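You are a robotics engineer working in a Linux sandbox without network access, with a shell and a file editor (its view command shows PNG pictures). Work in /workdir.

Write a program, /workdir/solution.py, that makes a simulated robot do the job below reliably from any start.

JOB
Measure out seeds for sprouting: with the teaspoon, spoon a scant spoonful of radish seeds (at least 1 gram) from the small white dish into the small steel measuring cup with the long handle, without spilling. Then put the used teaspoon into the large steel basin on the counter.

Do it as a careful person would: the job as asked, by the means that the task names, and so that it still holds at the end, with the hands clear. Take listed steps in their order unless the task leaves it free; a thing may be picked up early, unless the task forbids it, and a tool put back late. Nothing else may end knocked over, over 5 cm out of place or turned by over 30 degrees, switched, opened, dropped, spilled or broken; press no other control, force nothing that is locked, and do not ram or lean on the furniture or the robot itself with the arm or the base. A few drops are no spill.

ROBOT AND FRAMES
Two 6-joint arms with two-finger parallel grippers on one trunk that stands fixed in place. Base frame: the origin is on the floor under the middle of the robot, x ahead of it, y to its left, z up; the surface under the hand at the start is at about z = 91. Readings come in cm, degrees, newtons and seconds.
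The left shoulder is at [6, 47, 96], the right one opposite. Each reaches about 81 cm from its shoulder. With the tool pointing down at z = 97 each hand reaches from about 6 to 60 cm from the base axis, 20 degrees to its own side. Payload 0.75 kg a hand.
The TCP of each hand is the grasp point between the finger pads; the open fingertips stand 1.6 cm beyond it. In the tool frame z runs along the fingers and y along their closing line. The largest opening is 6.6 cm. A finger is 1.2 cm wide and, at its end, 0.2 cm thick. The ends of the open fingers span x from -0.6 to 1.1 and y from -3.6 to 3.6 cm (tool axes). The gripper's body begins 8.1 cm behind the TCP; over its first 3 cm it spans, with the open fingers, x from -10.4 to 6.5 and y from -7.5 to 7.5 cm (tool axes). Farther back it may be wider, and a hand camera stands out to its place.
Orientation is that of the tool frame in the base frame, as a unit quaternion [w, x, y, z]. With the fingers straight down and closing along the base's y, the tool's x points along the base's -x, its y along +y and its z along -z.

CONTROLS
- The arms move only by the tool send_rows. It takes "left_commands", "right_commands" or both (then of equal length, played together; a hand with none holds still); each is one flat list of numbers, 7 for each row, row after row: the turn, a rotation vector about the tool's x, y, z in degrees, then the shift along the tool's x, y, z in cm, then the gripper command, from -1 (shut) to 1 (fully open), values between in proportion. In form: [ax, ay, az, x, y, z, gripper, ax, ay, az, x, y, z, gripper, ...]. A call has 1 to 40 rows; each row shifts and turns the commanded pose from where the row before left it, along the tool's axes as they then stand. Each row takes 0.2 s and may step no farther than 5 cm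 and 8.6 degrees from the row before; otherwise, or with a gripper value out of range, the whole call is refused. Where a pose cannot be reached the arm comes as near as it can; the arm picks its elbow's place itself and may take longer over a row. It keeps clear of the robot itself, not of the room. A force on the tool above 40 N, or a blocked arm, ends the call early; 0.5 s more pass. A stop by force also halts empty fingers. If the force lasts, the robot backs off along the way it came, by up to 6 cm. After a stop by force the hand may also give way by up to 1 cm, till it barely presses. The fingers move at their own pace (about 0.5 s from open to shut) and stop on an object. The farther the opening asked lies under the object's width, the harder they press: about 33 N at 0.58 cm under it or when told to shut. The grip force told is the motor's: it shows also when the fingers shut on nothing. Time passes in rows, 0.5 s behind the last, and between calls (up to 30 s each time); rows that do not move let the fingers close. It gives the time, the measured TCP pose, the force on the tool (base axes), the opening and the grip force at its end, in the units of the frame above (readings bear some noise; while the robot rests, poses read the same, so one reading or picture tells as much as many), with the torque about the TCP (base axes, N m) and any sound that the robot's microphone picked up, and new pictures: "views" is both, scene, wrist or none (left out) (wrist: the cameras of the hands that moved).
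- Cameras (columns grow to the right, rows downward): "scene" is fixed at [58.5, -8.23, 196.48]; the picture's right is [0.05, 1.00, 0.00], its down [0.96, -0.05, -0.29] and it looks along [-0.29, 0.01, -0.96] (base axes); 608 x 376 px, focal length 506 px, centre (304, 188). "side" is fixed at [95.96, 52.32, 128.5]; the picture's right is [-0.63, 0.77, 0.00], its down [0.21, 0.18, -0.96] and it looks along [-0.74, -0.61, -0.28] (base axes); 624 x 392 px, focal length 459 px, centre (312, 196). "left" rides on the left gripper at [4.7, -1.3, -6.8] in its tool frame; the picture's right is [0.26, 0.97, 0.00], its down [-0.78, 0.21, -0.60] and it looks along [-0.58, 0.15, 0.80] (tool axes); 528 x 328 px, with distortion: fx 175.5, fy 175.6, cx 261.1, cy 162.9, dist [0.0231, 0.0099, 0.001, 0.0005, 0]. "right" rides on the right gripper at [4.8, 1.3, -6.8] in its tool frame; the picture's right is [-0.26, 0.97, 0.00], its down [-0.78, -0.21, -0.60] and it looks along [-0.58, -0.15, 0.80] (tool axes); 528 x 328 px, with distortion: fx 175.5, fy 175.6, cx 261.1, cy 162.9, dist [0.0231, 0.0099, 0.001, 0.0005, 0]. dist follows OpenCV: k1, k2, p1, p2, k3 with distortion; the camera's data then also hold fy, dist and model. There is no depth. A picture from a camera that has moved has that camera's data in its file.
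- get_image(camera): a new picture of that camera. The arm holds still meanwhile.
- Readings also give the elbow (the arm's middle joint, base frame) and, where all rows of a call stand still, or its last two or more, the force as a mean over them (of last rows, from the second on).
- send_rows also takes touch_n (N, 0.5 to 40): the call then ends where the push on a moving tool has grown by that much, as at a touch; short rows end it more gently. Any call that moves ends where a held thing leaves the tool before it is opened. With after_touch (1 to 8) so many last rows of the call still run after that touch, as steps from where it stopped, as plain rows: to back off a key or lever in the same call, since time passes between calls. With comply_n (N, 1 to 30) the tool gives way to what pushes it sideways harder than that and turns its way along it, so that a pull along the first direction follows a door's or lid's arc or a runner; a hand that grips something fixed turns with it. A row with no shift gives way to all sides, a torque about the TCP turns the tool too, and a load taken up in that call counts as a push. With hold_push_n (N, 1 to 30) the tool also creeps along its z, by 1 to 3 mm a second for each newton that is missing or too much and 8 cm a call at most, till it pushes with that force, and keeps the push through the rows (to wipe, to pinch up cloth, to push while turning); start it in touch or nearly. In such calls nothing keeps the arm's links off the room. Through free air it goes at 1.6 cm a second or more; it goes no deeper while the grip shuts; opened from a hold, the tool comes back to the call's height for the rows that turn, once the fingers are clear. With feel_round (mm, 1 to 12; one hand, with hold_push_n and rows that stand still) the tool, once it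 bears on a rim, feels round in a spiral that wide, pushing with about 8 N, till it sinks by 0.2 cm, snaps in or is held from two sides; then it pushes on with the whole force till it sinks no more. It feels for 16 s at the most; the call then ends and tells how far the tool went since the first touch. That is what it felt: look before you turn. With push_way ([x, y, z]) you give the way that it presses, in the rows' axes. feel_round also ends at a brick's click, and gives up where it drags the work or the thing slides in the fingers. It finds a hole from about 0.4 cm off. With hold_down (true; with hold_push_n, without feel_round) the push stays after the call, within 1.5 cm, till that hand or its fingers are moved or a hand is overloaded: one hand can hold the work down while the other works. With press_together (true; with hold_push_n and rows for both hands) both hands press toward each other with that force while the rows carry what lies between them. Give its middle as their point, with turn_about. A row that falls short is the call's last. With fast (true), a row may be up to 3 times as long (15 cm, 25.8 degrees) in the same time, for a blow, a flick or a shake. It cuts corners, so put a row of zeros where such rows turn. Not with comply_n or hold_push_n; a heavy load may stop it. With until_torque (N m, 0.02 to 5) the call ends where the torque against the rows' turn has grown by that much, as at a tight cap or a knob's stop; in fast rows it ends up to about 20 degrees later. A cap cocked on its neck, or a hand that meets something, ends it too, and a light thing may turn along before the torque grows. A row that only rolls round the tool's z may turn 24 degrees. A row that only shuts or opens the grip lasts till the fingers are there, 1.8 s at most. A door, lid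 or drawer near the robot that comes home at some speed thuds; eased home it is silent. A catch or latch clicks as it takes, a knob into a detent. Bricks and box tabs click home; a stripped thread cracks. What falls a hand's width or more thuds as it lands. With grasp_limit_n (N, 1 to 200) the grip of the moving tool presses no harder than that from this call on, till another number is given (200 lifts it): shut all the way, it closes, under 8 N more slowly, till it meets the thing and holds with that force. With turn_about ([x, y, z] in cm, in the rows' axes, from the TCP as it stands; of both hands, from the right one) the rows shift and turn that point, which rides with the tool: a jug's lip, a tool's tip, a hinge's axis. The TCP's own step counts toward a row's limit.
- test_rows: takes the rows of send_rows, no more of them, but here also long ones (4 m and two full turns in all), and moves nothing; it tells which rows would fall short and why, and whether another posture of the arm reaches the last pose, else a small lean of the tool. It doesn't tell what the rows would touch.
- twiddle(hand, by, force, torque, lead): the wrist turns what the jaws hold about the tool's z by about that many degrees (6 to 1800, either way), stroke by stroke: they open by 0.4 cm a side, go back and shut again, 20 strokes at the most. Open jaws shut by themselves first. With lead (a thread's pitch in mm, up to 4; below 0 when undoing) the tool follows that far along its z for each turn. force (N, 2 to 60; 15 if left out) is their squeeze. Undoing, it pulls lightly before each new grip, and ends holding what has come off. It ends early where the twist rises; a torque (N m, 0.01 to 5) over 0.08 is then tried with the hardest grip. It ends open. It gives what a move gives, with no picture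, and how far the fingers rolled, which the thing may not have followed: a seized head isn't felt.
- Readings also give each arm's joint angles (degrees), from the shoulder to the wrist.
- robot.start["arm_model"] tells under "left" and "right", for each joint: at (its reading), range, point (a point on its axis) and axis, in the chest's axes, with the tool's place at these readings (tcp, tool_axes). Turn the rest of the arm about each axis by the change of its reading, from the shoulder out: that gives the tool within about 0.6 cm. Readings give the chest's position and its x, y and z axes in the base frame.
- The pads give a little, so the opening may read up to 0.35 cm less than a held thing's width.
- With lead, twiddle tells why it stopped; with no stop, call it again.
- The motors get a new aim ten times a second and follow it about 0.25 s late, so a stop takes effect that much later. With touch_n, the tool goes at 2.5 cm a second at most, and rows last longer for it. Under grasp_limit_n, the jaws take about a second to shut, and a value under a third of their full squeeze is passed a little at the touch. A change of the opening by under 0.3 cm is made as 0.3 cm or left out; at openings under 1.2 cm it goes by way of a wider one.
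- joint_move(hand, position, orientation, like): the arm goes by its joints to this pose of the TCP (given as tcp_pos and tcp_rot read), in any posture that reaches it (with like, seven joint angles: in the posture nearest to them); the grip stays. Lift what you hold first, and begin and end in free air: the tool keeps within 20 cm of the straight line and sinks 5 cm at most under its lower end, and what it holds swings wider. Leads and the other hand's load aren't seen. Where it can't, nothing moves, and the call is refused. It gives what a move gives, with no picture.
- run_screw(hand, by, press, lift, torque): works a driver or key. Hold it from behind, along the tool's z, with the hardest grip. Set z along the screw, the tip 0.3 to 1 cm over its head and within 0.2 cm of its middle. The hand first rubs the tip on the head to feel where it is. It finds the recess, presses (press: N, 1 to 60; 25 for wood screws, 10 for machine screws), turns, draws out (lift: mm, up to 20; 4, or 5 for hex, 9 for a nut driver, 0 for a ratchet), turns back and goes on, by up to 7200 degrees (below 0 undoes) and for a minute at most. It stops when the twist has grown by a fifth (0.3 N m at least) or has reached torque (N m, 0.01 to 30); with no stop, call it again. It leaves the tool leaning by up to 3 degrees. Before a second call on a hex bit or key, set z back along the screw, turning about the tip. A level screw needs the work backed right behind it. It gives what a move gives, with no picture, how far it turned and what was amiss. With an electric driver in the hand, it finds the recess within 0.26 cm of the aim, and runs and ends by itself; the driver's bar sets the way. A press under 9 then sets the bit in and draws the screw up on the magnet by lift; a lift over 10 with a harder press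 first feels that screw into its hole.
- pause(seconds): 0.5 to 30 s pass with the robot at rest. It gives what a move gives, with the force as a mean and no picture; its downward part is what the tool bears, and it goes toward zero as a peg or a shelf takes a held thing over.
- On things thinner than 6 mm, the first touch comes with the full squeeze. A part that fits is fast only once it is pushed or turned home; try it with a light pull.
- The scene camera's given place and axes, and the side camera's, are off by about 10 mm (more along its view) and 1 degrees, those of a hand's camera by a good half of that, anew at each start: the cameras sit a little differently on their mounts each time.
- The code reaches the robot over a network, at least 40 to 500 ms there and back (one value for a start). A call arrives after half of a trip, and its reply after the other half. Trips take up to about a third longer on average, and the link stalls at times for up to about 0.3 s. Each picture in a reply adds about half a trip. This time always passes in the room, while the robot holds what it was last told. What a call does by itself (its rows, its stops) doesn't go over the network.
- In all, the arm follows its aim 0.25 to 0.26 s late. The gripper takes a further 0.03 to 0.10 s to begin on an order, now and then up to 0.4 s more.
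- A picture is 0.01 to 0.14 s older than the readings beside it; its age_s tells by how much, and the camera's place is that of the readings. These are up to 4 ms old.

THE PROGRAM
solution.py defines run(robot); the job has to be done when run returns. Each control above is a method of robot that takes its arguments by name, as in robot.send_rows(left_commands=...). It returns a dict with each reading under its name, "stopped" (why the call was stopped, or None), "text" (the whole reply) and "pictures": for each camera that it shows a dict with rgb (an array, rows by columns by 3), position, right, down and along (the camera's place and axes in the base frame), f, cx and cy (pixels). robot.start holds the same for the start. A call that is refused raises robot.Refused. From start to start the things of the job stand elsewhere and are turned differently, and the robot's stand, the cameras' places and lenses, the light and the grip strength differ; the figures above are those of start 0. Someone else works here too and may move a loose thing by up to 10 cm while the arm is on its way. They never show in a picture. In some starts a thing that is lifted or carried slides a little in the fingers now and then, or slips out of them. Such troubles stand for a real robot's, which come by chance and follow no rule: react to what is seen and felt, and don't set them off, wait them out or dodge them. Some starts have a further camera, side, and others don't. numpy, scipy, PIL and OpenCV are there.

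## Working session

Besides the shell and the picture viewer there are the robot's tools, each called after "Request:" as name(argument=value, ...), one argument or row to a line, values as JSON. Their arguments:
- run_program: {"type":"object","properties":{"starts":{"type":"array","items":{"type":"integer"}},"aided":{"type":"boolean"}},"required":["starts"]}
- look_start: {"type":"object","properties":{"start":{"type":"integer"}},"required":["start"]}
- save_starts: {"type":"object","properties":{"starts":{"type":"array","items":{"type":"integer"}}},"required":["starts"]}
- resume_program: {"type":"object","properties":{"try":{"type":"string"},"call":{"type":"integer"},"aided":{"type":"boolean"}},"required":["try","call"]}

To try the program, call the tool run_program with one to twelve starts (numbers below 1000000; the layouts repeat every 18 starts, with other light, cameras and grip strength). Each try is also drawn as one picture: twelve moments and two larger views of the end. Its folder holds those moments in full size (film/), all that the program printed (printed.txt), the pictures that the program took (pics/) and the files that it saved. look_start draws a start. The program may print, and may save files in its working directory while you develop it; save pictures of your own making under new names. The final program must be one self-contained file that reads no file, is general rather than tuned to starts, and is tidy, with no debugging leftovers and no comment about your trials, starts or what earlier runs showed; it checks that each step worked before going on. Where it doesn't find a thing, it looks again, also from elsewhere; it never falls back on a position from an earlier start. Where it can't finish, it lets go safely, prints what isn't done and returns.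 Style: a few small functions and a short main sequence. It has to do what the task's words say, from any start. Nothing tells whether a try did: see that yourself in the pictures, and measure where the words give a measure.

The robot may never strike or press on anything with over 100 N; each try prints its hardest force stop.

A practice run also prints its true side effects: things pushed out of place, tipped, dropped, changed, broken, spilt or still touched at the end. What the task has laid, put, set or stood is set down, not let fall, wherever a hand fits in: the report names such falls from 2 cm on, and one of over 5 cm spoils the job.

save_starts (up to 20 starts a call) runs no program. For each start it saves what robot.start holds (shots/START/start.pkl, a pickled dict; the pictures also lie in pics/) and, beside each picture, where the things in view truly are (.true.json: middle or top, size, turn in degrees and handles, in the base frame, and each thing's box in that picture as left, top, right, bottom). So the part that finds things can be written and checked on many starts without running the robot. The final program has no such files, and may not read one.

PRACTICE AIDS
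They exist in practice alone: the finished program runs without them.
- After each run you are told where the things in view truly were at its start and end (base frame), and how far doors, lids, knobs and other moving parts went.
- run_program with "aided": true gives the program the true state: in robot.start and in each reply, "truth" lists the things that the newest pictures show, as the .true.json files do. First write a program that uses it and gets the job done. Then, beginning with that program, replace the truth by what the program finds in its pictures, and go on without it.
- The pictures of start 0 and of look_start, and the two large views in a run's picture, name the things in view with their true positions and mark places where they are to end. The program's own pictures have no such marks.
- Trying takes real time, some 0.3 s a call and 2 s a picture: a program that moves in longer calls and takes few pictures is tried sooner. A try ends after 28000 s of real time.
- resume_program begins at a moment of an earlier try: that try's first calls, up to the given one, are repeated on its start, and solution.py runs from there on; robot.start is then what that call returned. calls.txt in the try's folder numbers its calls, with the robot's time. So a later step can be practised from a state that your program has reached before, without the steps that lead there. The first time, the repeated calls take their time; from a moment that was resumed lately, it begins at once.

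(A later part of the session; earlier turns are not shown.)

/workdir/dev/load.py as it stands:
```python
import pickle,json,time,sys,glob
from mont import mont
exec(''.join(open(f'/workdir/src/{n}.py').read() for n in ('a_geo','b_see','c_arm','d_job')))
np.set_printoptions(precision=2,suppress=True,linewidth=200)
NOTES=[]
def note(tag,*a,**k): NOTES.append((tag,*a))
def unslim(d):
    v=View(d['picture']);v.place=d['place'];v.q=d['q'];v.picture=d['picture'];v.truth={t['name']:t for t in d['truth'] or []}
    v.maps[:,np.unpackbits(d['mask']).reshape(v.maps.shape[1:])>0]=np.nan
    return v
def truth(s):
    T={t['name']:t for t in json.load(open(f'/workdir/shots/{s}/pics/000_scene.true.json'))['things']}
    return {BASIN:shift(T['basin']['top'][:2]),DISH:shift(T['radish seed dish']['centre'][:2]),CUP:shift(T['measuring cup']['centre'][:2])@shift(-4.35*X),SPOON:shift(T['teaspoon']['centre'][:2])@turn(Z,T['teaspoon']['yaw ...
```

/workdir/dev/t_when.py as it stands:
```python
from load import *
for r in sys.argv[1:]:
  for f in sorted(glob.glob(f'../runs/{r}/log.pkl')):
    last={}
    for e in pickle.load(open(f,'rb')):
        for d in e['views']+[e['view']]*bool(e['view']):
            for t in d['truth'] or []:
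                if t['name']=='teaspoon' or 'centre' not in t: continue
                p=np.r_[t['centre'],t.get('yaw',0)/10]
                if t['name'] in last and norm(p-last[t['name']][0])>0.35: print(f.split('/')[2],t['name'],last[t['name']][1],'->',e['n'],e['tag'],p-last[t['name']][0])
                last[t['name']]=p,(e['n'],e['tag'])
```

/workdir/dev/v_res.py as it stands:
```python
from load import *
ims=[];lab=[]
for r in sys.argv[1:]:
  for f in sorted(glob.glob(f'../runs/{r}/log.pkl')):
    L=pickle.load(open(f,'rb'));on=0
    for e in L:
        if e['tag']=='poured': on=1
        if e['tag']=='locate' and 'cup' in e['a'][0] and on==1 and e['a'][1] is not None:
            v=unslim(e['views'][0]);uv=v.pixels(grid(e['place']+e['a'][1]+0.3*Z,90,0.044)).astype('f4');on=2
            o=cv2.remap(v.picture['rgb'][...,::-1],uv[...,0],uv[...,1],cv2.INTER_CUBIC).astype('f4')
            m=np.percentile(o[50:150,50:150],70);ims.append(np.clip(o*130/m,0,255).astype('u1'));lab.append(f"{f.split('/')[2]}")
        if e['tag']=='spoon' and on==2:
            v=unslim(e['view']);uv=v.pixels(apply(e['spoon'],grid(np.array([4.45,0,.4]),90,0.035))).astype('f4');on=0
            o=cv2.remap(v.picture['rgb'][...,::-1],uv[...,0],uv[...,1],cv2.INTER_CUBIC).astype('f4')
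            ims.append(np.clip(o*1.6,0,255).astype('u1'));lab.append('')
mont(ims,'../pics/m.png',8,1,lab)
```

Request:
run_program(
  starts=[0,3,4,6,7,9,10,11,13,14,15,16],
  aided=true,
)

```text
start 0: the program ran to its end; ended at 298 s after 133 calls; force stops 0; side effects: none; picture: runs/037_start0/film.png
truly, at the start (base frame, cm): teaspoon middle [30.3, 8.4, 91.7], turned 60.0 degrees; radish seed dish middle [43.9, 13.3, 93.3], turned -117.0 degrees; measuring cup middle [52.2, 28.0, 93.6], turned 0.0 degrees; basin top [44.4, -14.9, 91.4], turned 1.0 degrees; kitchen scale tare button middle [56.8, -47.1, 92.9], slid to -0.0 (shut 0.0, open 0.2); steel basin middle [44.4, -14.9, 95.4], turned 1.0 degrees; kitchen scale middle [65.0, -41.0, 91.9], turned -86.0 degrees; seed cupboard drawer middle [47.8, -31.4, 78.0], slid to 0.0 (shut 0.0, open 47.5)
truly, at the end (base frame, cm): teaspoon middle [44.0, -15.3, 92.1], turned -67.0 degrees; radish seed dish middle [43.9, 13.2, 93.3], turned -117.0 degrees; measuring cup middle [52.2, 28.0, 93.6], turned 0.0 degrees; basin top [43.7, -15.2, 91.4], turned 1.0 degrees; kitchen scale tare button middle [56.8, -47.1, 92.9], slid to -0.0 (shut 0.0, open 0.2); steel basin middle [43.7, -15.2, 95.4], turned 1.0 degrees; kitchen scale middle [65.0, -41.0, 91.9], turned -86.0 degrees; rag middle [66.8, 33.2, 91.5], its own corners [[52.5, 40.9, 91.1], [62.4, 19.5, 91.1], [77.5, 23.9, 92.4], [58.6, 38.1, 91.4]], 61% lying open
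truly, parts that move: kitchen scale tare button slides from 0 (shut) to 2 (open) mm: -0 at the start, -0 to -0 on the way, -0 at the end; seed cupboard drawer slides from 0 (shut) to 475 (open) mm: 0 at the start, 0 to 0 on the way, 0 at the end

start 3: the program ran to its end; ended at 524 s after 222 calls; force stops 0; side effects: none; picture: runs/037_start3/film.png
truly, at the start (base frame, cm): teaspoon middle [42.4, 1.5, 91.7], turned -31.0 degrees; radish seed dish middle [52.3, 15.3, 93.3], turned -174.0 degrees; measuring cup middle [57.2, 28.0, 93.6], turned 0.0 degrees; basin top [49.0, -18.0, 91.4], turned -90.0 degrees; kitchen scale tare button middle [61.8, -47.1, 92.9], slid to -0.0 (shut 0.0, open 0.2); steel basin middle [49.0, -18.0, 95.4], turned -90.0 degrees
truly, at the end (base frame, cm): teaspoon middle [50.1, -18.4, 92.1], turned 146.0 degrees; radish seed dish middle [52.3, 15.3, 93.3], turned -174.0 degrees; measuring cup middle [57.2, 28.0, 93.6], turned 0.0 degrees; basin top [49.4, -17.6, 91.4], turned -89.0 degrees; kitchen scale tare button middle [61.8, -47.1, 92.9], slid to -0.0 (shut 0.0, open 0.2); steel basin middle [49.4, -17.6, 95.4], turned -89.0 degrees
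truly, parts that move: kitchen scale tare button slides from 0 (shut) to 2 (open) mm: -0 at the start, -0 to -0 on the way, -0 at the end; seed cupboard drawer slides from 0 (shut) to 475 (open) mm: 0 at the start, 0 to 0 on the way, 0 at the end
Setback: the teaspoon turned in the fingers.
Setback: the teaspoon slipped from the left hand.

start 4: the program ran to its end; ended at 460 s after 193 calls; force stops 0; side effects: none; picture: runs/037_start4/film.png
truly, at the start (base frame, cm): teaspoon middle [38.1, 6.0, 91.7], turned -60.0 degrees; radish seed dish middle [50.6, 8.6, 93.3], turned -71.0 degrees; measuring cup middle [57.2, 28.0, 93.6], turned 0.0 degrees; basin top [49.0, -18.0, 91.4], turned -90.0 degrees; kitchen scale tare button middle [61.8, -47.1, 92.9], slid to -0.0 (shut 0.0, open 0.2); steel basin middle [49.0, -18.0, 95.4], turned -90.0 degrees
truly, at the end (base frame, cm): teaspoon middle [49.1, -18.1, 92.1], turned -85.0 degrees; radish seed dish middle [50.6, 8.6, 93.3], turned -71.0 degrees; measuring cup middle [57.2, 28.0, 93.6], turned 0.0 degrees; basin top [49.0, -18.0, 91.4], turned -90.0 degrees; kitchen scale tare button middle [61.8, -47.1, 92.9], slid to -0.0 (shut 0.0, open 0.2); steel basin middle [49.0, -18.0, 95.4], turned -90.0 degrees
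truly, parts that move: kitchen scale tare button slides from 0 (shut) to 2 (open) mm: -0 at the start, -0 to -0 on the way, -0 at the end; seed cupboard drawer slides from 0 (shut) to 475 (open) mm: 0 at the start, 0 to 0 on the way, 0 at the end
Setback: the teaspoon is not where it was.

start 6: the program ran to its end; ended at 322 s after 132 calls; force stops 0; side effects: none; picture: runs/037_start6/film.png
truly, at the start (base frame, cm): teaspoon middle [31.6, 5.5, 91.7], turned -96.0 degrees; radish seed dish middle [46.9, 7.0, 93.3], turned 105.0 degrees; measuring cup middle [52.2, 28.0, 93.6], turned 0.0 degrees; basin top [44.0, -18.0, 91.4], turned -90.0 degrees; kitchen scale tare button middle [56.8, -47.1, 92.9], slid to -0.0 (shut 0.0, open 0.2); steel basin middle [44.0, -18.0, 95.4], turned -90.0 degrees; kitchen scale middle [65.0, -41.0, 91.9], turned -86.0 degrees; seed cupboard drawer middle [47.8, -31.4, 78.0], slid to 0.0 (shut 0.0, open 47.5)
truly, at the end (base frame, cm): teaspoon middle [44.2, -17.3, 92.1], turned 18.0 degrees; radish seed dish middle [46.9, 7.0, 93.3], turned 105.0 degrees; measuring cup middle [52.2, 28.0, 93.6], turned 0.0 degrees; basin top [43.9, -17.5, 91.4], turned -90.0 degrees; kitchen scale tare button middle [56.8, -47.1, 92.9], slid to -0.0 (shut 0.0, open 0.2); steel basin middle [43.9, -17.5, 95.4], turned -90.0 degrees; kitchen scale middle [65.0, -41.0, 91.9], turned -86.0 degrees
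truly, parts that move: kitchen scale tare button slides from 0 (shut) to 2 (open) mm: -0 at the start, -0 to -0 on the way, -0 at the end; seed cupboard drawer slides from 0 (shut) to 475 (open) mm: 0 at the start, 0 to 0 on the way, 0 at the end; right crockery cupboard door turns from 0 (shut) to 108 (open) degrees: 0 at the start, 0 to 0 on the way, 0 at the end

start 7: the program ran to its end; ended at 493 s after 232 calls; force stops 0; side effects: none; picture: runs/037_start7/film.png
truly, at the start (base frame, cm): teaspoon middle [39.3, 16.2, 91.7], turned -36.0 degrees; radish seed dish middle [54.0, 23.7, 93.3], turned 5.0 degrees; measuring cup middle [57.2, 38.0, 93.6], turned 0.0 degrees; basin top [51.2, -5.5, 91.4], turned -174.0 degrees; kitchen scale tare button middle [61.8, -37.1, 92.9], slid to -0.0 (shut 0.0, open 0.2)
truly, at the end (base frame, cm): teaspoon middle [51.9, -5.0, 92.1], turned -118.0 degrees; radish seed dish middle [54.0, 23.7, 93.3], turned 5.0 degrees; measuring cup middle [57.2, 38.0, 93.6], turned 0.0 degrees; basin top [51.2, -5.5, 91.4], turned -174.0 degrees
truly, parts that move: kitchen scale tare button slides from 0 (shut) to 2 (open) mm: -0 at the start, -0 to -0 on the way, -0 at the end; seed cupboard drawer slides from 0 (shut) to 475 (open) mm: 0 at the start, 0 to 0 on the way, 0 at the end
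Setback: the teaspoon is not where it was.
Setback: the teaspoon slipped from the left hand.
Setback: the teaspoon slipped from the right hand.
Setback: the teaspoon slipped from the left hand.

start 9: the program ran to its end; ended at 573 s after 236 calls; force stops 0; side effects: none; picture: runs/037_start9/film.png
truly, at the start (base frame, cm): teaspoon middle [35.9, 14.9, 91.7], turned -81.0 degrees; radish seed dish middle [44.7, 20.4, 93.3], turned 2.0 degrees; measuring cup middle [52.2, 33.0, 93.6], turned 0.0 degrees; basin top [44.0, -13.0, 91.4], turned -90.0 degrees; kitchen scale tare button middle [56.8, -42.1, 92.9], slid to -0.0 (shut 0.0, open 0.2); steel basin middle [44.0, -13.0, 95.4], turned -90.0 degrees; kitchen scale middle [65.0, -36.0, 91.9], turned -86.0 degrees
truly, at the end (base frame, cm): teaspoon middle [44.1, -13.1, 92.1], turned 42.0 degrees; radish seed dish middle [44.7, 20.4, 93.3], turned 2.0 degrees; measuring cup middle [52.1, 33.1, 93.6], turned -2.0 degrees; basin top [44.0, -13.0, 91.4], turned -90.0 degrees; steel basin middle [44.0, -13.0, 95.4], turned -90.0 degrees; kitchen scale middle [65.0, -36.0, 91.9], turned -86.0 degrees
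truly, parts that move: kitchen scale tare button slides from 0 (shut) to 2 (open) mm: -0 at the start, -0 to -0 on the way, -0 at the end; seed cupboard drawer slides from 0 (shut) to 475 (open) mm: 0 at the start, 0 to 0 on the way, 0 at the end; right crockery cupboard door turns from 0 (shut) to 108 (open) degrees: 0 at the start, 0 to 0 on the way, 0 at the end
Setback: the teaspoon slipped from the right hand.

start 10: the program ran to its end; ended at 508 s after 197 calls; force stops 0; side effects: none; picture: runs/037_start10/film.png
truly, at the start (base frame, cm): teaspoon middle [44.8, 7.7, 91.7], turned 12.0 degrees; radish seed dish middle [49.7, 22.3, 93.3], turned 168.0 degrees; measuring cup middle [57.2, 38.0, 93.6], turned 0.0 degrees; basin top [43.4, -12.4, 91.4], turned 92.0 degrees; kitchen scale tare button middle [61.8, -37.1, 92.9], slid to -0.0 (shut 0.0, open 0.2); steel basin middle [43.4, -12.4, 95.4], turned 92.0 degrees
truly, at the end (base frame, cm): teaspoon middle [43.9, -11.9, 92.1], turned 145.0 degrees; radish seed dish middle [49.7, 22.3, 93.3], turned 169.0 degrees; measuring cup middle [57.2, 38.0, 93.6], turned 0.0 degrees; basin top [43.7, -12.1, 91.4], turned 93.0 degrees; steel basin middle [43.7, -12.1, 95.4], turned 93.0 degrees
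truly, parts that move: kitchen scale tare button slides from 0 (shut) to 2 (open) mm: -0 at the start, -0 to -0 on the way, -0 at the end; seed cupboard drawer slides from 0 (shut) to 475 (open) mm: 0 at the start, 0 to 0 on the way, 0 at the end
Setback: the teaspoon slipped from the right hand.

start 11: the program ran to its end; ended at 320 s after 138 calls; force stops 0; side effects: none; picture: runs/037_start11/film.png
truly, at the start (base frame, cm): teaspoon middle [32.0, 7.0, 91.7], turned -21.0 degrees; radish seed dish middle [48.0, 8.6, 93.3], turned -155.0 degrees; measuring cup middle [52.2, 33.0, 93.6], turned 0.0 degrees; basin top [35.5, -14.1, 91.4], turned -89.0 degrees; kitchen scale tare button middle [56.8, -42.1, 92.9], slid to -0.0 (shut 0.0, open 0.2); steel basin middle [35.5, -14.1, 95.4], turned -89.0 degrees; kitchen scale middle [65.0, -36.0, 91.9], turned -86.0 degrees
truly, at the end (base frame, cm): teaspoon middle [35.8, -14.4, 92.1], turned 2.0 degrees; radish seed dish middle [48.1, 8.5, 93.3], turned -155.0 degrees; measuring cup middle [52.2, 33.0, 93.6], turned 0.0 degrees; basin top [35.3, -14.7, 91.4], turned -88.0 degrees; kitchen scale tare button middle [56.8, -42.1, 92.9], slid to -0.0 (shut 0.0, open 0.2); steel basin middle [35.3, -14.7, 95.4], turned -88.0 degrees; kitchen scale middle [65.0, -36.0, 91.9], turned -86.0 degrees; rag middle [66.8, 38.2, 91.5], its own corners [[52.5, 45.9, 91.1], [62.4, 24.5, 91.1], [77.5, 28.9, 92.4], [58.6, 43.1, 91.4]], 61% lying open
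truly, parts that move: kitchen scale tare button slides from 0 (shut) to 2 (open) mm: -0 at the start, -0 to -0 on the way, -0 at the end; seed cupboard drawer slides from 0 (shut) to 475 (open) mm: 0 at the start, 0 to 0 on the way, 0 at the end; right crockery cupboard door turns from 0 (shut) to 108 (open) degrees: 0 at the start, 0 to 0 on the way, 0 at the end

start 13: the program ran to its end; ended at 419 s after 166 calls; force stops 0; side effects: none; picture: runs/037_start13/film.png
truly, at the start (base frame, cm): teaspoon middle [33.6, 10.0, 91.7], turned -176.0 degrees; radish seed dish middle [47.4, 14.2, 93.3], turned 103.0 degrees; measuring cup middle [52.2, 33.0, 93.6], turned 0.0 degrees; basin top [44.0, -13.0, 91.4], turned -90.0 degrees; kitchen scale tare button middle [56.8, -42.1, 92.9], slid to -0.0 (shut 0.0, open 0.2); steel basin middle [44.0, -13.0, 95.4], turned -90.0 degrees; kitchen scale middle [65.0, -36.0, 91.9], turned -86.0 degrees
truly, at the end (base frame, cm): teaspoon middle [43.8, -13.3, 92.1], turned -57.0 degrees; radish seed dish middle [47.4, 14.2, 93.3], turned 103.0 degrees; measuring cup middle [52.2, 33.0, 93.6], turned 0.0 degrees; basin top [43.6, -13.2, 91.4], turned -89.0 degrees; steel basin middle [43.6, -13.2, 95.4], turned -89.0 degrees; kitchen scale middle [65.0, -36.0, 91.9], turned -86.0 degrees; rag middle [66.8, 38.2, 91.5], its own corners [[52.5, 45.9, 91.1], [62.4, 24.5, 91.1], [77.5, 28.9, 92.4], [58.6, 43.1, 91.4]], 61% lying open; seed cupboard drawer middle [47.8, -26.4, 78.0], slid to 0.0 (shut 0.0, open 47.5)
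truly, parts that move: kitchen scale tare button slides from 0 (shut) to 2 (open) mm: -0 at the start, -0 to -0 on the way, -0 at the end; seed cupboard drawer slides from 0 (shut) to 475 (open) mm: 0 at the start, 0 to 0 on the way, 0 at the end; right crockery cupboard door turns from 0 (shut) to 108 (open) degrees: 0 at the start, 0 to 0 on the way, 0 at the end

start 14: the program ran to its end; ended at 389 s after 171 calls; force stops 0; side effects: none; picture: runs/037_start14/film.png
truly, at the start (base frame, cm): teaspoon middle [42.2, 13.1, 91.7], turned -88.0 degrees; radish seed dish middle [57.2, 13.9, 93.3], turned 171.0 degrees; measuring cup middle [62.2, 33.0, 93.6], turned 0.0 degrees; basin top [46.3, -13.8, 91.4], turned -1.0 degrees; steel basin middle [46.3, -13.8, 95.4], turned -1.0 degrees; kitchen scale tare button middle [66.8, -42.1, 92.9], slid to -0.0 (shut 0.0, open 0.2)
truly, at the end (base frame, cm): teaspoon middle [46.0, -13.5, 92.1], turned -59.0 degrees; radish seed dish middle [57.2, 13.9, 93.3], turned 171.0 degrees; measuring cup middle [62.2, 33.0, 93.6], turned 0.0 degrees; basin top [46.1, -13.9, 91.4], turned -1.0 degrees; steel basin middle [46.1, -13.9, 95.4], turned -1.0 degrees
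truly, parts that move: kitchen scale tare button slides from 0 (shut) to 2 (open) mm: -0 at the start, -0 to -0 on the way, -0 at the end; seed cupboard drawer slides from 0 (shut) to 475 (open) mm: 0 at the start, 0 to 0 on the way, 0 at the end
Setback: the teaspoon is not where it was.

start 15: the program ran to its end; ended at 486 s after 196 calls; force stops 0; side effects: none; picture: runs/037_start15/film.png
truly, at the start (base frame, cm): teaspoon middle [36.0, 3.0, 91.7], turned -90.0 degrees; radish seed dish middle [46.0, 3.9, 93.3], turned -55.0 degrees; measuring cup middle [52.2, 28.0, 93.6], turned 0.0 degrees; basin top [36.4, -20.2, 91.4], turned -96.0 degrees; steel basin middle [36.4, -20.2, 95.4], turned -96.0 degrees; kitchen scale tare button middle [56.8, -47.1, 92.9], slid to -0.0 (shut 0.0, open 0.2); kitchen scale middle [65.0, -41.0, 91.9], turned -86.0 degrees; seed cupboard drawer middle [47.8, -31.4, 78.0], slid to 0.0 (shut 0.0, open 47.5)
truly, at the end (base frame, cm): teaspoon middle [37.0, -19.9, 92.1], turned 3.0 degrees; radish seed dish middle [46.1, 3.8, 93.3], turned -55.0 degrees; measuring cup middle [52.2, 28.0, 93.6], turned 0.0 degrees; basin top [36.4, -20.2, 91.4], turned -96.0 degrees; kitchen scale tare button middle [56.8, -47.1, 92.9], slid to -0.0 (shut 0.0, open 0.2); steel basin middle [36.4, -20.2, 95.4], turned -96.0 degrees; kitchen scale middle [65.0, -41.0, 91.9], turned -86.0 degrees; seed cupboard drawer middle [47.8, -31.4, 78.0], slid to 0.0 (shut 0.0, open 47.5)
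truly, parts that move: kitchen scale tare button slides from 0 (shut) to 2 (open) mm: -0 at the start, -0 to -0 on the way, -0 at the end; seed cupboard drawer slides from 0 (shut) to 475 (open) mm: 0 at the start, 0 to 0 on the way, 0 at the end
Setback: the teaspoon is not where it was.
Setback: the teaspoon turned in the fingers.

start 16: the program ran to its end; ended at 312 s after 129 calls; force stops 0; side effects: none; picture: runs/037_start16/film.png
truly, at the start (base frame, cm): teaspoon middle [30.1, 9.8, 91.7], turned -65.0 degrees; radish seed dish middle [45.4, 12.8, 93.3], turned -22.0 degrees; measuring cup middle [52.2, 33.0, 93.6], turned 0.0 degrees; basin top [36.6, -15.9, 91.4], turned 89.0 degrees; kitchen scale tare button middle [56.8, -42.1, 92.9], slid to -0.0 (shut 0.0, open 0.2); steel basin middle [36.6, -15.9, 95.4], turned 89.0 degrees; kitchen scale middle [65.0, -36.0, 91.9], turned -86.0 degrees
truly, at the end (base frame, cm): teaspoon middle [36.5, -15.8, 92.1], turned -1.0 degrees; radish seed dish middle [45.5, 12.7, 93.3], turned -22.0 degrees; measuring cup middle [52.2, 33.0, 93.6], turned 0.0 degrees; basin top [36.4, -16.4, 91.4], turned 90.0 degrees; steel basin middle [36.4, -16.4, 95.4], turned 90.0 degrees; kitchen scale middle [65.0, -36.0, 91.9], turned -86.0 degrees
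truly, parts that move: kitchen scale tare button slides from 0 (shut) to 2 (open) mm: -0 at the start, -0 to -0 on the way, -0 at the end; seed cupboard drawer slides from 0 (shut) to 475 (open) mm: 0 at the start, 0 to 0 on the way, 0 at the end
```

```bash
cd /workdir/dev && python3 t_when.py '037*'; cd ..; for r in runs/037*; do echo $r $(grep -E ' seeds [1-9]| seeds 0\.[1-9]|laid\?' $r/notes.txt | awk '{print $4}') '| touch' $(grep ' touch ' $r/notes.txt | sed 's/[][]/ /g' | awk '{print $6"("$7")"}') '| maxF' $(grep -o 'F [0-9]*' $r/moves.txt | cut -c3- | sort -n | tail -1); done; grep -h ' travel ' runs/037*/notes.txt | head; cd dev; python3 v_res.py '037*'
```

```text
037_start0 steel basin (57, 'down') -> 62 laid? [-0.7 -0.3  0.   0. ]
037_start10 steel basin (102, 'down') -> 107 laid? [0.3 0.3 0.  0.1]
037_start11 steel basin (58, 'down') -> 63 laid? [-0.2 -0.6  0.   0.1]
037_start13 steel basin (83, 'down') -> 88 laid? [-0.4 -0.2  0.   0.1]
037_start16 steel basin (56, 'down') -> 61 laid? [-0.2 -0.5  0.   0.1]
037_start3 steel basin (121, 'down') -> 126 laid? [0.4 0.4 0.  0.1]
037_start6 steel basin (56, 'down') -> 61 laid? [-0.1  0.5  0.   0. ]
runs/037_start0 4.96 0.16 0.57 | touch 0.(F16) -0.02(F12) 0.18(F17) 0.06(F13) | maxF 27
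runs/037_start10 5.21 0.16 0.16 0.32 | touch -0.08(F23) 0.01(F19) -0.06(F8) -0.01(F12) 0.14(F25) -0.04(F12) -0.02(F19) 0.14(F27) 0.04(F8) | maxF 32
runs/037_start11 5.83 0.18 0.39 | touch 0.05(F11) -0.01(F9) -0.49(F8) 0.66(F18) | maxF 28
runs/037_start13 6.03 0.17 0.55 | touch -0.06(F16) -0.05(F10) -0.1(F16) 0.02(F9) -0.07(F18) 0.(F19) 0.02(F19) 0.23(F15) | maxF 27
runs/037_start14 1.73 3.48 0.17 0.55 | touch -0.05(F9) 0.07(F8) -0.14(F9) 0.02(F13) -0.07(F7) 0.25(F14) | maxF 30
runs/037_start15 5.85 0.17 0.45 | touch -0.01(F12) -0.01(F14) -0.01(F8) -0.04(F7) 0.12(F22) 0.12(F11) | maxF 26
runs/037_start16 3.83 0.17 0.36 | touch -0.04(F12) -0.(F12) 0.01(F9) 0.28(F13) | maxF 28
runs/037_start3 0.75 1.29 6.03 0.15 0.46 | touch 0.(F17) 0.01(F9) 0.(F10) 0.1(F13) -0.01(F11) 0.01(F12) -0.04(F15) 0.1(F10) -0.03(F8) | maxF 32
runs/037_start4 4.0 0.21 0.2 0.6 | touch -0.16(F7) 0.02(F10) -0.1(F7) 0.11(F8) -0.13(F8) 0.03(F9) 0.18(F22) -0.01(F9) | maxF 28
runs/037_start6 4.45 0.19 0.56 | touch -0.13(F12) 0.03(F11) -0.06(F9) 0.15(F11) | maxF 25
runs/037_start7 3.28 0.17 0.18 0.18 0.61 | touch 0.08(F14) 0.08(F13) 0.01(F11) -0.02(F20) 0.02(F12) 0.03(F12) 0.01(F14) 0.(F10) 0.05(F21) | maxF 29
runs/037_start9 1.67 1.79 4.71 0.19 0.16 0.59 | touch -0.02(F9) 0.22(F13) -0.06(F13) 0.15(F12) -0.05(F11) -0.01(F10) -0.12(F21) -0.08(F14) 0.06(F12) | maxF 27
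```

View /workdir/pics/m.png

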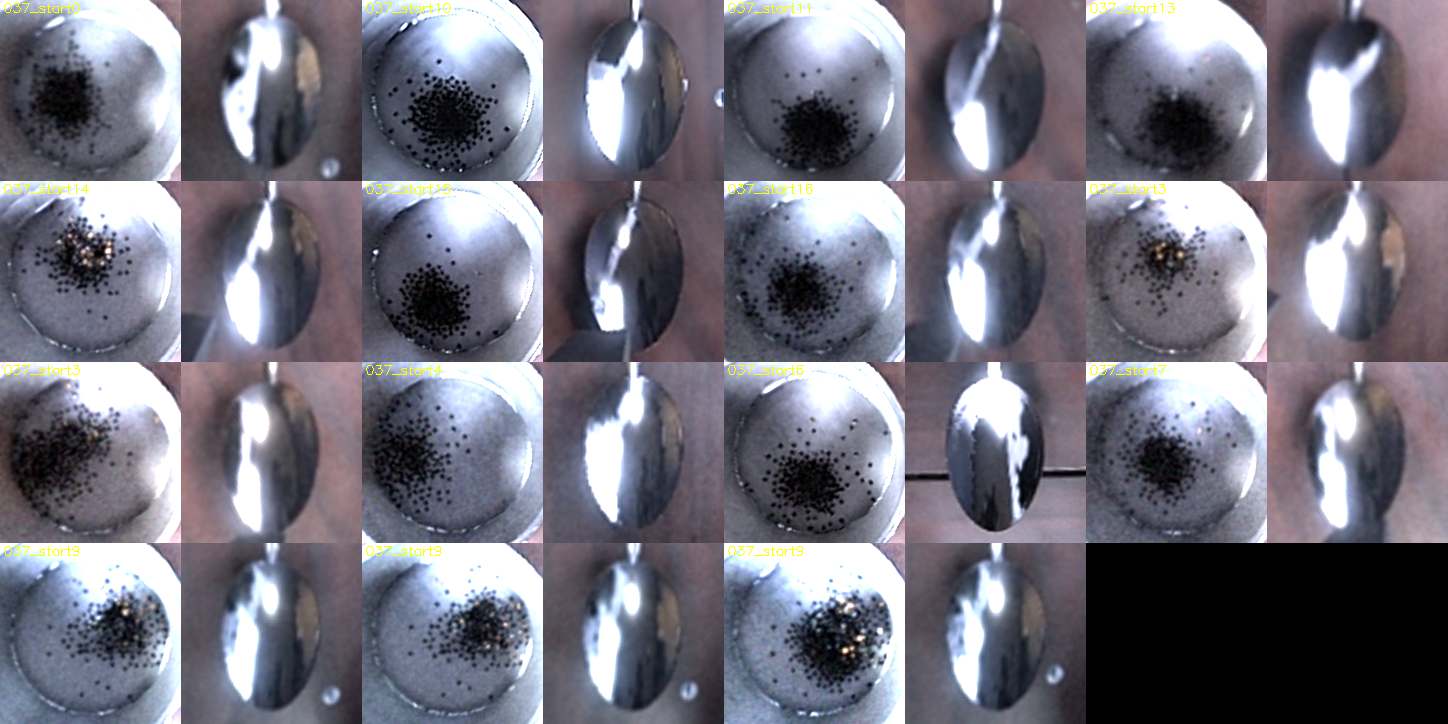

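```bash
cd /workdir && wc -l src/*.py && cat src/a_geo.py src/b_see.py
```

```text
  130 src/a_geo.py
  140 src/b_see.py
  200 src/c_arm.py
  348 src/d_job.py
  818 total
"""Spoon radish seeds from the white dish into the measuring cup, then put the spoon in the basin.

Lengths are cm, angles degrees. Places are in the base frame, lowered so that the counter is z = 0.
The spoon's frame lies on the counter under its middle when it rests, with x toward its bowl.
"""
from collections import namedtuple
from contextlib import suppress
from itertools import product

import cv2
import numpy as np
from numpy.linalg import inv, norm
from scipy.ndimage import gaussian_filter1d, map_coordinates
from scipy.optimize import least_squares, minimize
from scipy.spatial.transform import Rotation

X, Y, Z = np.eye(3)
COUNTER = 91.0 * Z

# A look weighs the ways in which a thing stands out from the red wood: greyer, lighter, lighter or darker.
Thing = namedtuple('Thing', 'name radius height look least_score')
BASIN = Thing('basin', 13.15, 8.7, (0.7, 1, 0), 0.3)
DISH = Thing('seed dish', 4.47, 4.6, (0, 1, 0), 0.55)
CUP = Thing('measuring cup', 4.0, 5.2, (1, 0, 0.7), 0.55)
SPOON = Thing('teaspoon', 7, 0.8, (1, 0, 2), 0.45)
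VESSELS, BASIN_FLOOR = (BASIN, DISH, CUP), 0.4
MIDDLE_OF_WORK, BACK_OF_WORK = np.array([45.0, 8.0, 0.0]), 72
HOVER = 3.5
ON_COUNTER = np.array([0, 0, 4, 0.4, 0.4, 0])

# Stations along the spoon's handle: x, half width, height.
HANDLE = np.array([[-7, 0.2, 0.15], [-6.5, 0.45, 0.18], [-5.8, 0.53, 0.26], [-4.5, 0.46, 0.45],
                   [-2, 0.31, 0.9], [0, 0.22, 1.25], [1, 0.2, 1.2], [1.9, 0.22, 0.9]])
TIP = np.array([7.0, 0.0, 0.65])


class Trouble(Exception):
    """A step did not work out."""


# ---------------------------------------------------------------- geometry

def turn(axis, angle=1.0):
    T = np.eye(4)
    T[:3, :3] = cv2.Rodrigues(np.radians(angle) * np.asarray(axis, float))[0]
    return T


def shift(by):
    T = np.eye(4)
    T[:len(by), 3] = by
    return T


def raised(T, height):
    return shift(height * Z) @ T


def nudge(v):
    return shift(v[3:]) @ turn(v[:3])


def apply(T, points):
    return np.asarray(points, float) @ T[:3, :3].T + T[:3, 3]


def rotvec(T):
    return Rotation.from_matrix(T[:3, :3]).as_rotvec(degrees=True)


def bearing(v):
    return np.degrees(np.arctan2(v[1], v[0]))


def circle(n):
    a = np.arange(n) * 2 * np.pi / n
    return np.c_[np.cos(a), np.sin(a), np.zeros(n)]


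def between(poses, cm, degrees):
    """Small steps along straight lines through the poses, the first left out."""
    steps = []
    for A, B in zip(poses, poses[1:]):
        way, twist = (B - A)[:3, 3], rotvec(inv(A) @ B)
        n = int(max(norm(way) / cm, norm(twist) / degrees)) + 1
        steps += [shift(way * k / n) @ A @ turn(twist, k / n) for k in range(1, n + 1)]
    return steps


def spoon_outline(grow):
    """Points so far outside the spoon's edge, left and right by turns, from the tip to the handle's end."""
    bowl = circle(48)[1:22:2] * [2.55 + grow, 1.7 + grow, 0] + [4.45, 0, 0.78]
    bowl[:, 2] -= 0.05 * (bowl[:, 0] - 4.45)
    x = np.linspace(1.2, -6.5, 14)
    half, z = np.interp(x, *HANDLE[:, [0, 1]].T), np.interp(x, *HANDLE[:, [0, 2]].T)
    left = np.vstack([bowl, np.c_[x, np.maximum(half + grow, 0), z], [-7 - grow, 0.1, 0.15]])
    return np.hstack([left, left * [1, -1, 1]]).reshape(-1, 3)


def finger_points(width, side):
    """Points on one finger, in the tool's frame."""
    sections = [(1.6, -0.6, 0.6, 0.2), (0, -1, 1.3, 0.9), (-2, -1.7, 2.3, 1.7), (-4.3, -2.4, 3.3, 2.3),
                (-6.5, -2.2, 2.2, 2.0)]
    return np.array([[x, side * (width / 2 + y), z] for z, low, high, thick in sections
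                     for x in (low, high) for y in (0, thick)])


def hand_points(width):
    """Points on the fingers (but for their tips), their rail, both cameras and the wrist, in the tool's frame."""
    boxes = [((-2.2, 0, 2.5), np.linspace(-7.5, 7.5, 9), (-7.9, -10.3)), ((3.7, 6.5), (-2.7, 0), (-7.3, -9.2)),
             ((-11, -8.5, -6), (-2.2, 2.2), (-10.4, -14.5)), ((-3.5, 2.5), (-2.5, 2.5), (-13, -17, -22))]
    return np.vstack([finger_points(width, side)[8:] for side in (1, -1)] + [list(product(*b)) for b in boxes])


def easiest(options, ease, purpose):
    """The first option that is fully at ease, else the easiest."""
    best, choice = 0, None
    for option in options:
        if (value := ease(option)) > best:
            best, choice = value, option
        if best >= 1:
            break
    if choice is None:
        raise Trouble(f'no way to {purpose}')
    note('ease', purpose, best)
    return choice


HAND_POINTS, SPOON_POINTS = hand_points(3.5), spoon_outline(0)[::3]
FINGERTIPS = np.vstack([finger_points(3.5, side)[:8] for side in (1, -1)])

# ---------------------------------------------------------------- seeing

def camera_pose(picture):
    T = shift(np.array(picture['position']) - COUNTER)
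    T[:3, :3] = Rotation.from_matrix(np.array([picture[k] for k in ('right', 'down', 'along')]).T).as_matrix()
    return T


class View:
    """A picture that can be read at points in space: how grey, how light and how yellow it is there."""

    def __init__(self, picture):
        self.place = camera_pose(picture)
        self.focal = np.array([picture['f'], picture.get('fy', picture['f'])])
        self.centre = np.array([picture['cx'], picture['cy']])
        self.lens = picture.get('dist', np.zeros(5))
        red, green, blue = cv2.split(cv2.GaussianBlur(np.asarray(picture['rgb'], np.float32), (0, 0), 0.6))
        self.maps = np.array([12 * (green - red) / (green + red + 20), 1.5 * np.log((green + blue) / 2 + 40),
                              12 * (green - blue) / (green + blue + 20)])

    def pixels(self, points):
        p = apply(inv(self.place), points)
        x, y = np.moveaxis(p[..., :2] / np.maximum(p[..., 2:], 0.3 * norm(p[..., :2], axis=-1, keepdims=True)), -1, 0)
        k1, k2, p1, p2, k3 = self.lens
        r = x * x + y * y
        gain = 1 + r * (k1 + r * (k2 + r * k3)) + 2 * (p1 * y + p2 * x)
        return np.stack([x * gain + p2 * r, y * gain + p1 * r], -1) * self.focal + self.centre

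    def rays(self, points):
        """The directions, in the camera's own frame, in which these points are seen."""
        return apply(inv(self.place), points)

    def hide(self, points):
        """Leave out the part of the picture that these points enclose."""
        mask = np.zeros(self.maps.shape[1:], np.uint8)
        cv2.fillConvexPoly(mask, cv2.convexHull(self.pixels(points).astype(np.int32)), 1)
        self.maps[:, cv2.dilate(mask, np.ones((5, 5))) > 0] = np.nan

    def read(self, points):
        uv = self.pixels(points)
        return np.array([map_coordinates(m, [uv[..., 1], uv[..., 0]], order=1, cval=np.nan) for m in self.maps])


def contrast(inner, outer, thing):
    grey, light = inner[:2] - outer[:2]
    return np.nan_to_num(np.tanh(thing.look[0] * grey + thing.look[1] * light + thing.look[2] * abs(light)))


def grid(near, steps, step):
    ticks = np.arange(-steps, steps + 1) * step
    return near + ticks[:, None, None] * X + ticks[None, :, None] * Y


def outlines(thing):
    """For each turn and size that a thing may show: points just inside its edge, and their partners outside."""
    if thing is SPOON:
        pairs = np.array([spoon_outline(-0.4), spoon_outline(0.45)])
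        return [(yaw, apply(turn(Z, yaw), pairs)) for yaw in range(0, 360, 5)]
    rings = [(thing.radius - 0.3, thing.radius + 0.45)] + [(thing.radius - 0.3, 1.5)] * (thing is DISH)
    pairs = np.hstack([np.multiply.outer(ring, circle(48)) for ring in rings])
    return [(0, pairs * size) for size in (0.96, 0.98, 1, 1.02, 1.04)]


def match(view, thing, near, reach, others=()):
    """Slide a thing's outline over the counter; give the best score and pose. Ragged surroundings count against it."""
    step = 0.2
    steps, pad = round(reach / step), round(thing.radius / step) + 6
    places, plane = grid(near, steps, step), view.read(grid(near + thing.height * Z, steps + pad, step))
    plane[1] = np.minimum(plane[1], np.nanmedian(view.maps[1]) + 1.2)
    free, n, best = abs(places - MIDDLE_OF_WORK)[..., 0] < 25, len(places), (0, shift(near))
    for other in set(others) - {thing, SPOON}:
        free &= norm(places - others[other][:3, 3], axis=-1) > other.radius + 1
    for yaw, pairs in outlines(thing):
        inner, outer = [[plane[:, i:i + n, j:j + n] for i, j, _ in np.rint(points / step).astype(int) + pad]
                        for points in pairs]
        score = sum(contrast(a, b, thing) for a, b in zip(inner, outer))
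        score -= 0.5 * sum(abs(contrast(a, b, thing)) for a, b in zip(outer, outer[1:]))
        score *= free / len(inner)
        if score.max() > best[0]:
            best = score.max(), shift(places.reshape(-1, 3)[score.argmax()]) @ turn(Z, yaw)
    return best


def trace_rim(view, vessel, near):
    """A vessel's place and the camera's rays to its rim's outer edge, or None if too little of it shows."""
    place = match(view, vessel, near, 4)[1][:3, 3]
    top, ways, radii = place + vessel.height * Z, circle(120), vessel.radius + np.linspace(-0.9, 0.9, 91)
    if vessel is DISH:
        ways = ways[ways @ (view.place[:3, 3] - top) < vessel.radius]
    profiles = gaussian_filter1d(view.read(top + ways[:, None] * radii[:, None]), 2)
    steps = contrast(0.3 * profiles[..., :-10], 0.3 * profiles[..., 10:], vessel)
    sharp = (steps.max(1) > 0.1) & np.isfinite(profiles[0]).all(1)
    points = top + ways[sharp] * radii[steps[sharp].argmax(1) + 5, None]
    if len(points) < 30:
        return None
    fit = least_squares(lambda c: norm(points[:, :2] - c[:2], axis=1) - c[2], [*place[:2], vessel.radius],
                        loss='cauchy', f_scale=0.08)
    points = points[abs(fit.fun) < 0.05 + 0.02 * vessel.radius]
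    if len(points) < 30 or abs(fit.x[2] / vessel.radius - 1) > 0.12:
        return None
    return np.r_[fit.x[:2], 0], view.rays(points)


def rim_misfit(camera, rays, vessel, place):
    """By how much a camera's rays miss a vessel's rim, in units of their scatter, with gross misses toned down."""
    ways, eye = rays @ camera[:3, :3].T, camera[:3, 3] - place
    hits = eye + ways * (vessel.height - eye[2]) / ways[:, 2:]
    return 0.6 * np.arcsinh((norm(hits[:, :2], axis=1) / vessel.radius - 1) / 0.018)


def handle_bearing(view, cup):
    ways = circle(72)[:, None]
    along, across = cup + CUP.height * Z + ways * np.linspace(5, 12, 15)[:, None], 1.6 * np.cross(Z, ways)
    score = sum(contrast(view.read(along), view.read(along + side * across), CUP) for side in (1, -1))
    return 5 * score.mean(1).argmax()


def front_edge(view, inside):
    """How near to the robot the counter goes on, to the left of a point on it; no nearer, if its edge doesn't show."""
    strip = inside - np.arange(0, 18, 0.25)[:, None, None] * X + np.arange(0, 25, 0.4)[:, None] * Y
    _, light, yellow = abs(np.median(np.nan_to_num(view.read(strip) - view.read(strip + 1.5 * X), nan=9), axis=2))
    return strip[np.argmax(light + yellow / 2 > 0.26), 0, 0]


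def fit_spoon(view, guess, freedom):
    """Score and pose of the spoon after fitting its outline, within about so many degrees and cm of the guess."""
    free = np.diag(freedom)[np.nonzero(freedom)]
    v = np.zeros(len(free))
    for grow in (0.3, 0.13):
        outline = np.array([spoon_outline(-grow), spoon_outline(grow)])

        def cost(v):
            seen = view.read(apply(guess @ nudge(v @ free), outline))
            return 0.005 * v @ v - contrast(seen[:, 0], seen[:, 1], SPOON).mean()

        fit = minimize(cost, v, method='Nelder-Mead', tol=0.005,
                       options={'initial_simplex': v + 0.5 * np.eye(len(v) + 1, len(v))})
        v = fit.x
    return -fit.fun, guess @ nudge(v @ free)
```

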